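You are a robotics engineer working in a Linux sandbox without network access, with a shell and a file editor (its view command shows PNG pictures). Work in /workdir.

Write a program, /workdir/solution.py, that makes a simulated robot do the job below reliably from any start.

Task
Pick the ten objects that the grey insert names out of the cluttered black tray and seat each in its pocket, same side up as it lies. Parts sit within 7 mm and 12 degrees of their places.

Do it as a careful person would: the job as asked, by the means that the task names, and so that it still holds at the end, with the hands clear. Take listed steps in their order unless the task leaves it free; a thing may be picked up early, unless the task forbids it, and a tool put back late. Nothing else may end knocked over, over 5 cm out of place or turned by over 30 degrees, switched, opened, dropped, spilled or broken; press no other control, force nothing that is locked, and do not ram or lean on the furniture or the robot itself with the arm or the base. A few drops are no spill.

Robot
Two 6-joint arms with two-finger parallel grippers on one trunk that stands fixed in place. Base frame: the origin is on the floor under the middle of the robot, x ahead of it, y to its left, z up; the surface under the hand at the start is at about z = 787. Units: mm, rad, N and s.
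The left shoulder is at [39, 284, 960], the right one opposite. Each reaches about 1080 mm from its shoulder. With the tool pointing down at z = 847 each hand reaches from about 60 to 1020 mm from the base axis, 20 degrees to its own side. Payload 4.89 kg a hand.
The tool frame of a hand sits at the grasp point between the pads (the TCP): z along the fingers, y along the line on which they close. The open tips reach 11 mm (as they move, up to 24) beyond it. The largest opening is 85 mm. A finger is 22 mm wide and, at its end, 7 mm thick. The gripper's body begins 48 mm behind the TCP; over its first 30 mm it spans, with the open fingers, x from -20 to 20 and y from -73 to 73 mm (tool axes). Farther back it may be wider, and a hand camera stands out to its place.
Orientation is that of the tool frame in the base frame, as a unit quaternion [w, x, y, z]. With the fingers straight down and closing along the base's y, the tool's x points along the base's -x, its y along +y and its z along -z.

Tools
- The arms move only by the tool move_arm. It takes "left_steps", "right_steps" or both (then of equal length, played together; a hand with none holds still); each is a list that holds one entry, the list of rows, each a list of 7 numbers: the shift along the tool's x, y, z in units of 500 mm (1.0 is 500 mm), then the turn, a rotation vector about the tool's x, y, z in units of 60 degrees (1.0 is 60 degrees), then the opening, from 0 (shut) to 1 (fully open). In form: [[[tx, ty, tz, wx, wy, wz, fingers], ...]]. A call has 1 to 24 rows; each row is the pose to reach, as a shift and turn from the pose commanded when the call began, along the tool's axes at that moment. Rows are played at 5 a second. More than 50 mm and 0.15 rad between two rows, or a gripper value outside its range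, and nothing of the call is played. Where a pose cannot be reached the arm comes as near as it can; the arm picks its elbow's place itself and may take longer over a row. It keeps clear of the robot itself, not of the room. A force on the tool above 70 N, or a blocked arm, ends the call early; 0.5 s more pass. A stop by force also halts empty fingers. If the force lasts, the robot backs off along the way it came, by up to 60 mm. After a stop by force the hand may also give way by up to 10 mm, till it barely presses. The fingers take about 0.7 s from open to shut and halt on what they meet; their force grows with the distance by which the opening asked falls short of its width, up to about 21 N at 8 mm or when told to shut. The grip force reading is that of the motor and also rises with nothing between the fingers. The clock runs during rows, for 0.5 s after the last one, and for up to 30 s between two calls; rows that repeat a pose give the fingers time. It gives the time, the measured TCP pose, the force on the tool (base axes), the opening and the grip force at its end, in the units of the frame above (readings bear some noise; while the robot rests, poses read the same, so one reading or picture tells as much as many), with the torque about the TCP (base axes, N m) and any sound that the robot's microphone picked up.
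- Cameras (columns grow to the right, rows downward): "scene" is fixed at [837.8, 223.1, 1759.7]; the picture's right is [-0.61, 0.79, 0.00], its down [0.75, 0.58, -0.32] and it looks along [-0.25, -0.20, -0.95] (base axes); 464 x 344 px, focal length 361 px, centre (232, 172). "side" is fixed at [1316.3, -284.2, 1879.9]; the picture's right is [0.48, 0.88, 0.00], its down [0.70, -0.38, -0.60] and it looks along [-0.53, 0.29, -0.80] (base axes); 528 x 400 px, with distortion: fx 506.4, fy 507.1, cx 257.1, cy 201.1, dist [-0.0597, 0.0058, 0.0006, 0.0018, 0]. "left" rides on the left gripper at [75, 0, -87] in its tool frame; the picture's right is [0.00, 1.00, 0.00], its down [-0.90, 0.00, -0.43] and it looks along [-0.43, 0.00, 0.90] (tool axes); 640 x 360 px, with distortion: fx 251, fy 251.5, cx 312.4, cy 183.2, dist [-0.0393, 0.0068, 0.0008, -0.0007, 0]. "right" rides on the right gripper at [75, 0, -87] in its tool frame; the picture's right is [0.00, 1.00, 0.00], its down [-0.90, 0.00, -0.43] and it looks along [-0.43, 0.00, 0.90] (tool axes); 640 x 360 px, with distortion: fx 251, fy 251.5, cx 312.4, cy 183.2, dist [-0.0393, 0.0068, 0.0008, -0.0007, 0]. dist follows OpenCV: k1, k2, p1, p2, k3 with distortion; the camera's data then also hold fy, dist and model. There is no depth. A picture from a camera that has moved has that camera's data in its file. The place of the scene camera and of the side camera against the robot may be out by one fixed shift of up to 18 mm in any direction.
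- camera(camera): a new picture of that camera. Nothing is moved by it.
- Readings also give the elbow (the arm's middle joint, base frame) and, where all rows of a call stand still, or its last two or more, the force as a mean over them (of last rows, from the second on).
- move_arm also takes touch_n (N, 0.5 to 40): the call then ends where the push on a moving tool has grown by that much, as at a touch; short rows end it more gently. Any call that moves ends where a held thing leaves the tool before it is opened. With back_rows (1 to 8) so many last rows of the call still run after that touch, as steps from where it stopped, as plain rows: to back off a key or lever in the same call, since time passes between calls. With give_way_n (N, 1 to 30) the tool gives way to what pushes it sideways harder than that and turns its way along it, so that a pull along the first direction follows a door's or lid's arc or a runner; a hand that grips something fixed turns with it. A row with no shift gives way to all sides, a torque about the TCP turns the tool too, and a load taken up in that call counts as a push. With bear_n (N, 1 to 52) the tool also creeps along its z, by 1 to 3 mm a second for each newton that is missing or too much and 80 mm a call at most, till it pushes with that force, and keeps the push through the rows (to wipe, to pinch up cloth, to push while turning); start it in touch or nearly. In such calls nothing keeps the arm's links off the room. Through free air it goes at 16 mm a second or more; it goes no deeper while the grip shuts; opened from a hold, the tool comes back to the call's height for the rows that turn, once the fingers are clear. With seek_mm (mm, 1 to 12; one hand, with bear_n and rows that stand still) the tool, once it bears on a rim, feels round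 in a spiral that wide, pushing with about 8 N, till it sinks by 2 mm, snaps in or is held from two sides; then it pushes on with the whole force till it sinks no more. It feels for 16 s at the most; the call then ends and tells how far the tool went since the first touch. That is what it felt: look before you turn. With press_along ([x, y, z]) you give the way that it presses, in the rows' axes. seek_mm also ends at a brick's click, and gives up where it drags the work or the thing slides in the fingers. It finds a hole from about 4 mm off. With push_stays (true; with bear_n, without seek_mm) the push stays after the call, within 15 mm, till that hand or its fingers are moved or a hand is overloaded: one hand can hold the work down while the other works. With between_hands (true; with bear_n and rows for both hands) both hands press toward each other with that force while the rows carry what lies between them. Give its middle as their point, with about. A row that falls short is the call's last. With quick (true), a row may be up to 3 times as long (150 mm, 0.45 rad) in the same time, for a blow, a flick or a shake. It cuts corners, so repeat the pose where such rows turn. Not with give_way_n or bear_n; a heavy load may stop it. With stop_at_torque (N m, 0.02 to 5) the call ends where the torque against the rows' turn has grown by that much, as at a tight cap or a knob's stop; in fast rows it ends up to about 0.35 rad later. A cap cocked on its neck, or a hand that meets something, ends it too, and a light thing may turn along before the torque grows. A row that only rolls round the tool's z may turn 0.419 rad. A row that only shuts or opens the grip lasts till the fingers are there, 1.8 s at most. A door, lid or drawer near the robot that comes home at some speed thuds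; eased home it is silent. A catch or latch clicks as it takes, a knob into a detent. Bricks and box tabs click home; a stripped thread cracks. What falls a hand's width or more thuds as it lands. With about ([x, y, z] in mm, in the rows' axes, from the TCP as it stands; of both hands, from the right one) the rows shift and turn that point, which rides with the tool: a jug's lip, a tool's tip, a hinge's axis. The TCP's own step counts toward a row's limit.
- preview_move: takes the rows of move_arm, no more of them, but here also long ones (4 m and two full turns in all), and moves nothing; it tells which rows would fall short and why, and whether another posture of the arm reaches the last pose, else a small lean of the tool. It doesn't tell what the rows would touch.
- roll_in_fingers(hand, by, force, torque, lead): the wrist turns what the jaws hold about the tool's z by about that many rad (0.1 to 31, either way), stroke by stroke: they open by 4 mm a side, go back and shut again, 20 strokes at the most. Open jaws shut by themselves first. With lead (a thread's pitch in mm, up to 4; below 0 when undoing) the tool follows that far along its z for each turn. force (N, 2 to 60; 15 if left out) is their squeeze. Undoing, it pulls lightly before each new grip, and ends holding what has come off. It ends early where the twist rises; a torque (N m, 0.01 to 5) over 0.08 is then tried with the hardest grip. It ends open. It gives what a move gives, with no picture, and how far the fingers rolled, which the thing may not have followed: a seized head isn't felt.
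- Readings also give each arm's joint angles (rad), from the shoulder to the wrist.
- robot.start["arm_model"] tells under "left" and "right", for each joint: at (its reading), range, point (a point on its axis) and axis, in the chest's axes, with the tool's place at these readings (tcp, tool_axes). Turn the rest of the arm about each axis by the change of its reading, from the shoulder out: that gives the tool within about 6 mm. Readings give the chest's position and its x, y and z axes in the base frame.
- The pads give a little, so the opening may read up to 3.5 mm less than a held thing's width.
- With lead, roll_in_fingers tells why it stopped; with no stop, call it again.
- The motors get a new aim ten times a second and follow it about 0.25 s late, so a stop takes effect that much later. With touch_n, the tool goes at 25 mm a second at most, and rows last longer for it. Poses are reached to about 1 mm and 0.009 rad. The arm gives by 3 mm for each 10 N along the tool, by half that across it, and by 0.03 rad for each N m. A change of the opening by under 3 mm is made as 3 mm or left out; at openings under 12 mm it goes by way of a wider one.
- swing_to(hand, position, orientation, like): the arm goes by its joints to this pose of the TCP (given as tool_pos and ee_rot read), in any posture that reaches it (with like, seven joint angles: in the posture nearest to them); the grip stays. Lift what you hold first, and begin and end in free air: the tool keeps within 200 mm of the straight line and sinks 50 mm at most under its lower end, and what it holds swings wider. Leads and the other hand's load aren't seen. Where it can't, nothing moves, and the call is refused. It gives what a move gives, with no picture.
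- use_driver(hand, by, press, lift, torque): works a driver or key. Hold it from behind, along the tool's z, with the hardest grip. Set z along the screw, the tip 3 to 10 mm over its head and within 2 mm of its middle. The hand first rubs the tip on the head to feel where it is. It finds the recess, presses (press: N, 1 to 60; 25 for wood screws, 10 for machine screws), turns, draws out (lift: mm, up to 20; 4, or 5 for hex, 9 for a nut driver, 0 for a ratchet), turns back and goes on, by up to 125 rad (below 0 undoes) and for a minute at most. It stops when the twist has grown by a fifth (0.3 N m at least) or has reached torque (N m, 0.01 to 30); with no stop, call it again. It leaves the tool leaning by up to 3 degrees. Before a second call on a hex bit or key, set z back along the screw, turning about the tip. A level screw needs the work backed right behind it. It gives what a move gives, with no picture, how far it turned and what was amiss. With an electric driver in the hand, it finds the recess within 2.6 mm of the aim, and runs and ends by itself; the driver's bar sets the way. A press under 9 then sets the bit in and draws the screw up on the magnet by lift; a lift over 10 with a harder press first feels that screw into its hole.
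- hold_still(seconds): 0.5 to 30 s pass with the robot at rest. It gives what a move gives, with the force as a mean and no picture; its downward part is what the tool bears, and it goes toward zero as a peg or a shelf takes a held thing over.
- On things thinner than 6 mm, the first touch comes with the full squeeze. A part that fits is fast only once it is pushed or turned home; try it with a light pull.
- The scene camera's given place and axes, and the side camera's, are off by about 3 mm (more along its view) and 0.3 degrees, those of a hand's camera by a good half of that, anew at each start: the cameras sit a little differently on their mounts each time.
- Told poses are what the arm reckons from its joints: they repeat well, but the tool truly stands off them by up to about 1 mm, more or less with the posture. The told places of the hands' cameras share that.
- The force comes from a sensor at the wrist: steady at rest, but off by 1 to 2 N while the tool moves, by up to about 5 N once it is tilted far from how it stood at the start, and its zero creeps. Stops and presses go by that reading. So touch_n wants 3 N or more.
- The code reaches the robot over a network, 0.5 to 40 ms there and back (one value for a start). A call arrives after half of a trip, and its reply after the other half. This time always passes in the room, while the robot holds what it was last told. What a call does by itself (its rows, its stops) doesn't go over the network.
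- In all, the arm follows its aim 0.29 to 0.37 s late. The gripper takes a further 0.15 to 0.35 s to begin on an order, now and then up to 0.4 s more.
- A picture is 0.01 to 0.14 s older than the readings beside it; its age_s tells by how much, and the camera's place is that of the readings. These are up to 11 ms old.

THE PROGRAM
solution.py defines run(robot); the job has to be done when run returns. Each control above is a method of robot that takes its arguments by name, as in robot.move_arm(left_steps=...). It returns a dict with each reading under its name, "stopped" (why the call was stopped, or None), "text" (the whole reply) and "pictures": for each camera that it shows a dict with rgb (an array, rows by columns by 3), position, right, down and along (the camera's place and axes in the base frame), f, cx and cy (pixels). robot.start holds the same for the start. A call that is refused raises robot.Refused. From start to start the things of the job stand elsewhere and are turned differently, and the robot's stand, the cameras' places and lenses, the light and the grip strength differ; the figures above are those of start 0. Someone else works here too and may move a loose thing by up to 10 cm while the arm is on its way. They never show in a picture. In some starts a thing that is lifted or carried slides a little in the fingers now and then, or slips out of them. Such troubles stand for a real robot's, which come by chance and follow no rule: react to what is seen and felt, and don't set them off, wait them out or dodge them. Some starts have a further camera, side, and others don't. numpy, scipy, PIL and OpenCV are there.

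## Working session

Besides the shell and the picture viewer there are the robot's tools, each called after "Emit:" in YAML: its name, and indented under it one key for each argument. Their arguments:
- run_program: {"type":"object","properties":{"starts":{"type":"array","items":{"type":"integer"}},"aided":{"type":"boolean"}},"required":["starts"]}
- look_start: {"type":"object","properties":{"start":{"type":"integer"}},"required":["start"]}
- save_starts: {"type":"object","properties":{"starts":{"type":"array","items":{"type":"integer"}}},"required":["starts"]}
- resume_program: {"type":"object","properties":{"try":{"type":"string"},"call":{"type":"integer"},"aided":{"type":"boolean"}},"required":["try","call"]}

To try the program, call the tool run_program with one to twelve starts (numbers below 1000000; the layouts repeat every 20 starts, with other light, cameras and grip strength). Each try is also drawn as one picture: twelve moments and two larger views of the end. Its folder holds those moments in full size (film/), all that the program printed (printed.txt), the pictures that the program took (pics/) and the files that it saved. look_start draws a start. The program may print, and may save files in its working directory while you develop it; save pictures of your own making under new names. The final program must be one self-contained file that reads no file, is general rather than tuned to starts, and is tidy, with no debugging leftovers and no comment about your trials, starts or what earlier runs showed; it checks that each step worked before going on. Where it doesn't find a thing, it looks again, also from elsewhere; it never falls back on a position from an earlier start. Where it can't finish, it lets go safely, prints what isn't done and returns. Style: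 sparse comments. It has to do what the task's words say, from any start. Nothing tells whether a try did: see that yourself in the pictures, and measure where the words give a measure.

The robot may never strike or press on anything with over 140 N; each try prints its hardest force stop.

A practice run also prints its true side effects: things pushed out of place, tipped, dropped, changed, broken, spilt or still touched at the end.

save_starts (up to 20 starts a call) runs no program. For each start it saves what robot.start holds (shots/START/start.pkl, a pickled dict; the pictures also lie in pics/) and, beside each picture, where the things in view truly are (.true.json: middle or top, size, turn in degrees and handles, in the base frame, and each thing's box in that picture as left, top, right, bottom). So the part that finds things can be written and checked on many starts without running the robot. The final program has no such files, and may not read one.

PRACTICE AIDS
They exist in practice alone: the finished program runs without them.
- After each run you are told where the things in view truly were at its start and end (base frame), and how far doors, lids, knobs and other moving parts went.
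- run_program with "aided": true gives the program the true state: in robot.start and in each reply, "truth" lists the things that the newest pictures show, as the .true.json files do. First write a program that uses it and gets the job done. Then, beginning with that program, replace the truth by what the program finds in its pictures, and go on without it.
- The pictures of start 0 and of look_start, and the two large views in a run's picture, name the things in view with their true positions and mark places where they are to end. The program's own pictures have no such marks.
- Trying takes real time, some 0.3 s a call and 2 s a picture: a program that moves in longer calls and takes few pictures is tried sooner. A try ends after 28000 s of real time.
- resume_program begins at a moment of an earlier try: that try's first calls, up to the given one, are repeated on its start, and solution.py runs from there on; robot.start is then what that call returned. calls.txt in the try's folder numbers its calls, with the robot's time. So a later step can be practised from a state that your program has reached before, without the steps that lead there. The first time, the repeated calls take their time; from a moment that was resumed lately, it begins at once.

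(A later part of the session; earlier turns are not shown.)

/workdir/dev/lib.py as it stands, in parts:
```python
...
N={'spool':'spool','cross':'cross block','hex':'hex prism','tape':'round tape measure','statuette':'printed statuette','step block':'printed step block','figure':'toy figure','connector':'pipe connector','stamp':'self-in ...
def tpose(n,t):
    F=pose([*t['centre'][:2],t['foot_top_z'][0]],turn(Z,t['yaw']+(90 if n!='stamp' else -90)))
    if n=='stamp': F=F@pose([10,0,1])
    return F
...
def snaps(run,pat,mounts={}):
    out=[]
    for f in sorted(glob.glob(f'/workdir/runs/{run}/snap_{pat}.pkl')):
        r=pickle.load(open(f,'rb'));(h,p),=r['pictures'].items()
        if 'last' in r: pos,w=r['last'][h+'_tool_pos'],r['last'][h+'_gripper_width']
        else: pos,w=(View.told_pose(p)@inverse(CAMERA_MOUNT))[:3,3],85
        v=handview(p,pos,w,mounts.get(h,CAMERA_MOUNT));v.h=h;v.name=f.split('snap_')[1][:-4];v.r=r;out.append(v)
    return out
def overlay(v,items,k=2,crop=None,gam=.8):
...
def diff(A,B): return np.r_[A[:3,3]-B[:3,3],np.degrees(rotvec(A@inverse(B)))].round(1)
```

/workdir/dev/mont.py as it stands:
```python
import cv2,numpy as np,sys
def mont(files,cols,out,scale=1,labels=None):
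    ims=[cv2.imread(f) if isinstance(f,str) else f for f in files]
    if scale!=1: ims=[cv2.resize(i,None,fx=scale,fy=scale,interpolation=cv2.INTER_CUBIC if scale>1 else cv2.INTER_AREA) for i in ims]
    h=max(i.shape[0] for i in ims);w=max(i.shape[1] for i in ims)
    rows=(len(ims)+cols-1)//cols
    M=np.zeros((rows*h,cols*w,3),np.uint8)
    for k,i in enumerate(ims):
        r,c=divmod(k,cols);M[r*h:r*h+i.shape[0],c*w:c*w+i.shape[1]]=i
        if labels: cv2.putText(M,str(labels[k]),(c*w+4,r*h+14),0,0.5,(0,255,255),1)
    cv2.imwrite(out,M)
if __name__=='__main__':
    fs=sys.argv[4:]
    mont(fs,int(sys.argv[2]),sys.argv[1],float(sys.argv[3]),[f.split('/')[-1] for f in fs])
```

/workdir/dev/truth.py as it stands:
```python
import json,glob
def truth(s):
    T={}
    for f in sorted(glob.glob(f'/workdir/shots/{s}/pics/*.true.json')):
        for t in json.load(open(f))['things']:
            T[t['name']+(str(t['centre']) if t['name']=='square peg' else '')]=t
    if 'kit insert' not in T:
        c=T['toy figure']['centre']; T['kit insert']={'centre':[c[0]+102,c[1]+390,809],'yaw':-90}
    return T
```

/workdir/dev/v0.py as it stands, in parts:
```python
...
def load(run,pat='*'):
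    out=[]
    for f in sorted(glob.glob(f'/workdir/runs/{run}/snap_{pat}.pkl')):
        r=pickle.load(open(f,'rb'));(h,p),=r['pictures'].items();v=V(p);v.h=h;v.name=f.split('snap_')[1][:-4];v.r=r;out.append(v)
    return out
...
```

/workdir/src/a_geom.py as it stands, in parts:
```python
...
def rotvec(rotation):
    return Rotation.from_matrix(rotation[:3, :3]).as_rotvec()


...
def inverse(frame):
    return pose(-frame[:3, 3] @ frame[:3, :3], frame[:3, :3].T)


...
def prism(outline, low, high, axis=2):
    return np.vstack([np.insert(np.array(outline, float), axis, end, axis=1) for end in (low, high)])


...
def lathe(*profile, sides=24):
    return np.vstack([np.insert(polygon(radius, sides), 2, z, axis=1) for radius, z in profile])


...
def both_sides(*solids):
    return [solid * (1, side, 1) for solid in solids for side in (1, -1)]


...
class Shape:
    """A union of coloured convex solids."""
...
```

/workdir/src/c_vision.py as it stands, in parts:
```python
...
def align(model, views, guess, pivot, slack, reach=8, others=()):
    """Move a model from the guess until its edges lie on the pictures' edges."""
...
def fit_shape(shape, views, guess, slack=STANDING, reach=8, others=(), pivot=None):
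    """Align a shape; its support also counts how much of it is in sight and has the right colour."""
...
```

View /workdir/view/a.png

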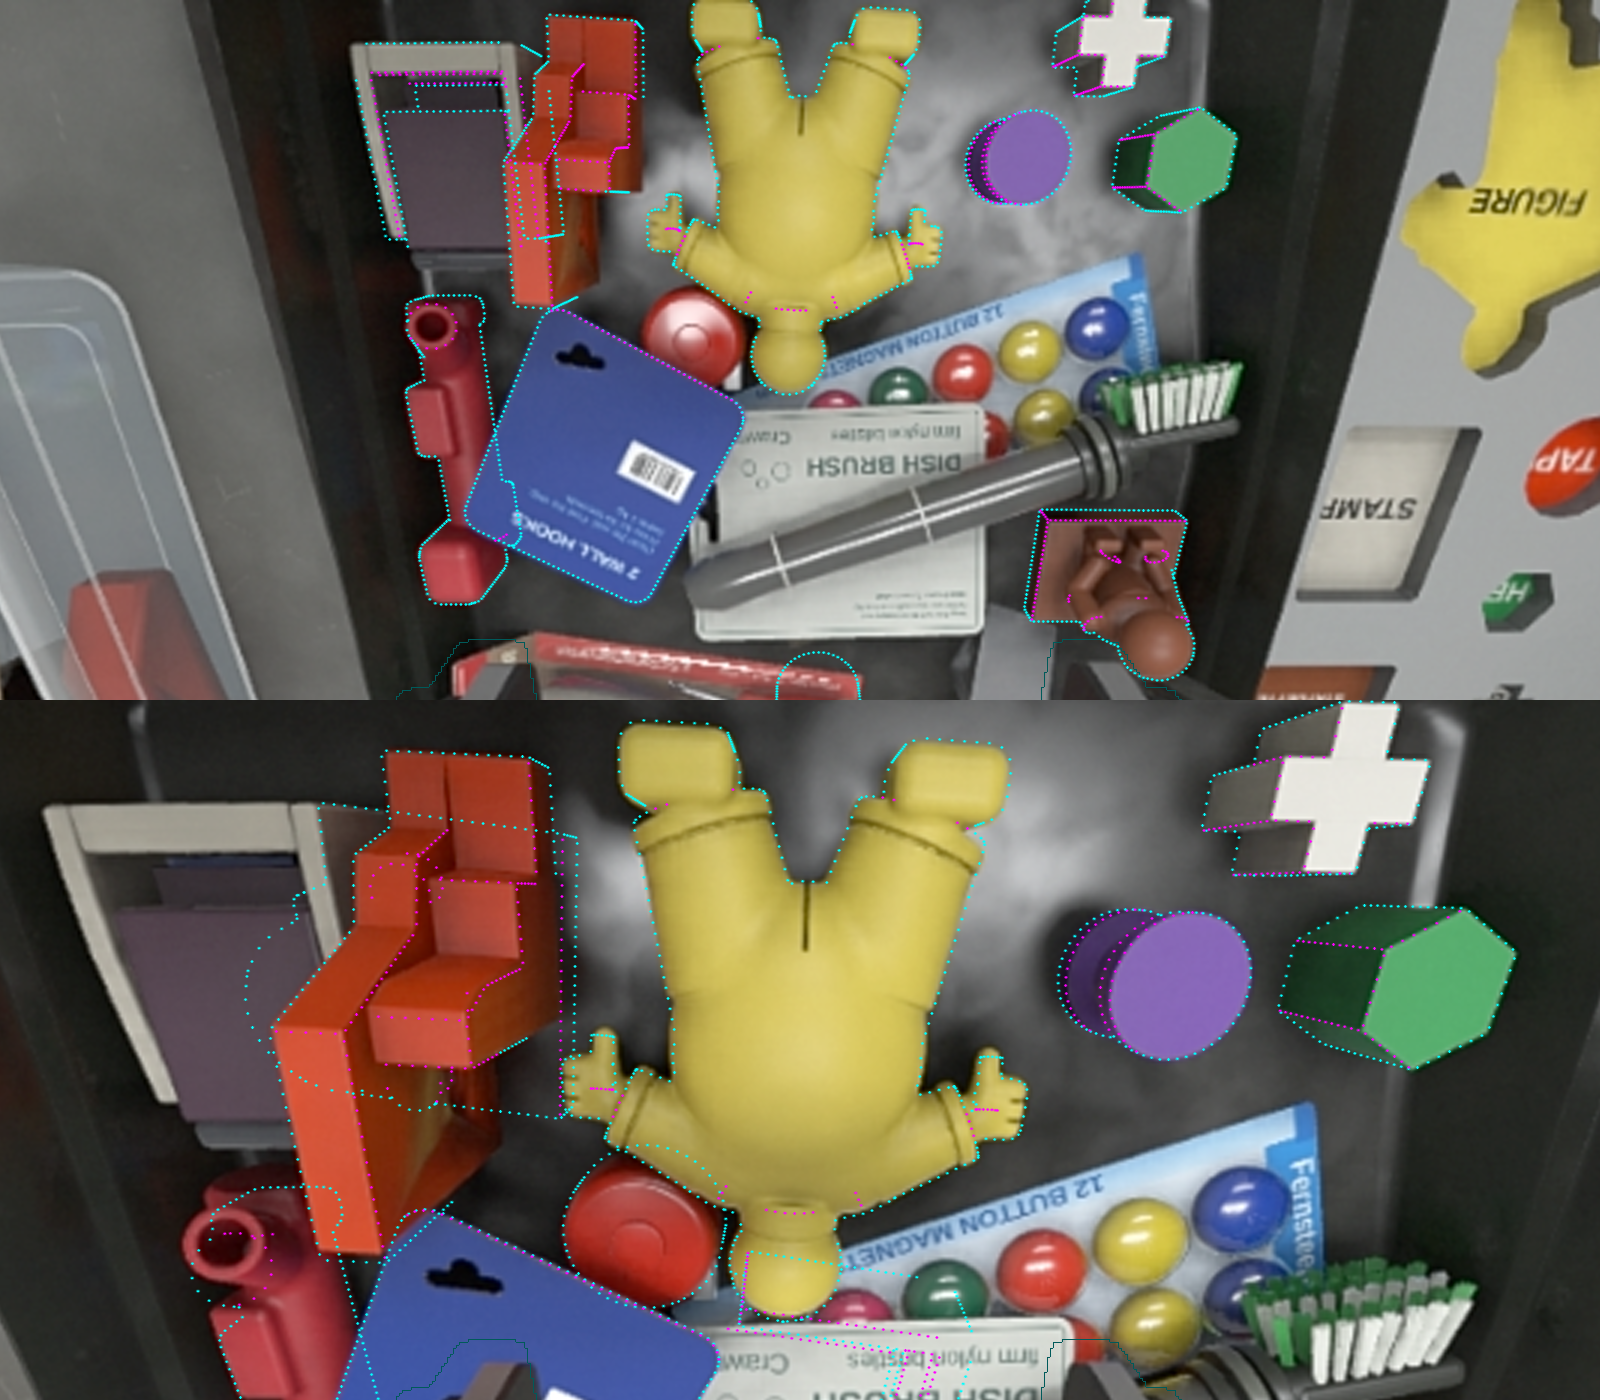

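```bash
cd /workdir/dev; cat > u3.py <<'EOF'
from lib import *
M=pickle.load(open('mounts.pkl','rb')); T=truth(3)
R=[v for v in snaps('003_start3','*')+snaps('005_start3','*pack') if v.h=='right']; print([v.name for v in R])
v=R[0]; v.rgb=np.max([u.rgb for u in R if 'pack' not in u.name],0); v.blocked[:]=0
f=align(FINGERS,[v],v.tool@FINGER_PLANE,v.camera,(3,3,3,.15,.15,.15),14); m=FINGER_PLANE@inverse(f.frame)@v.camera; M['3','right']=m
print(m[:3,3]-[75,0,-87],1000*rotvec(inverse(CAMERA_MOUNT)@m),f.support); pickle.dump(M,open('mounts.pkl','wb'))
mo={h:M['3',h] for h in('left','right')}
A=snaps('003_start3','*',mo); ims=[]
vs=[A[11],A[12],A[13],A[15],A[16]]+snaps('005_start3','*pack',mo)
oth=[(SHAPES[n],tpose(n,T[N[n]])) for n in('figure','hook pack','step block')]
for r in (5,7,9,11):
  a=np.radians([0,30,60,90]); pr=[(22.5-r+r*np.sin(t),r-r*np.cos(t)) for t in a]; S=Shape(red=[lathe(*pr,*[(p,24-z) for p,z in pr])])
  F=tpose('tape',T[N['tape']]); f=fit_shape(S,vs,F,others=oth); g=fit_shape(S,vs,F,(9,9,9,.1,.1,.1),others=oth); print(r,f.support,diff(f.frame,F),g.support,diff(g.frame,F))
  if r==9: ims+=[overlay(v,[(S,f.frame)],3,66) for v in vs[2:6]]
S=SHAPES['spool']; F=tpose('spool',T['spool']); vs=[A[9],A[10],A[13],A[11]]; f=fit_shape(S,vs,F); print(f.support,diff(f.frame,F)); ims+=[overlay(v,[(S,f.frame)],5,40) for v in vs]
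vs=snaps('005_start3','*stamp',mo); t=[t for t in vs[0].r['truth'] if t['name']==N['stamp']][0]; F=tpose('stamp',t); F[2,3]=787
S=Shape(white=[*both_sides(prism([(-43.5,0),(-43.5,36),(-10,35.5),(22,31),(22,2.5),(-10,0)],24.5,30,axis=1)), box(-43.5, -34.5, -30, 30, 32, 36), box(-43.5, -34.5, -30, 30, 0, 4)],plum=[prism([(-23,1),(-23,34.5),(26,33),(26,0)],-23.5,23.5,axis=1)], clear=[box(26, 33, -22.5, 22.5, 2, 31),box(-32,-23,-19,19,4,30)])
f=fit_shape(S,vs,F); print(f.support,diff(f.frame,F)); ims+=[overlay(v,[(S,f.frame)],3,66) for v in vs]
mont(ims,4,'../view/a.png')
EOF
python u3.py
```

```text
['012_tray', '013_fig', '014_step', '015_conn', '016_conn', '017_conn', '027_pack', '028_pack', '029_pack']
[ 1.32 -1.35 -2.53] [-1.19 -4.55  3.78] 0.9439923636128947
5 0.6660934866760664 [ 0.3 -0.6 -0.  -0.   0.  19. ] 0.6872228734195692 [ 0.6 -0.3 -1.   0.  -0.   0. ]
7 0.7009032179907461 [ 0.4 -0.2  0.   0.   0.   6.6] 0.6887492475104364 [ 0.4 -0.3  0.2  0.   0.   0. ]
9 0.5859307650303317 [ 0.2 -0.3  0.  -0.  -0.   5.4] 0.6493441248722057 [ 0.2 -0.2  1.6  0.   0.   0. ]
11 0.46797898282292666 [ 1.1 -1.7  0.  -0.  -0.  -6.4] 0.6597315920920075 [-0.3 -0.1  2.3  0.   0.   0. ]
0.7458042800555514 [-0.5 -1.5  0.   0.   0.   2.4]
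0.7750922844363768 [ 0.6 -0.3  0.1  0.   0.  -0. ]
```

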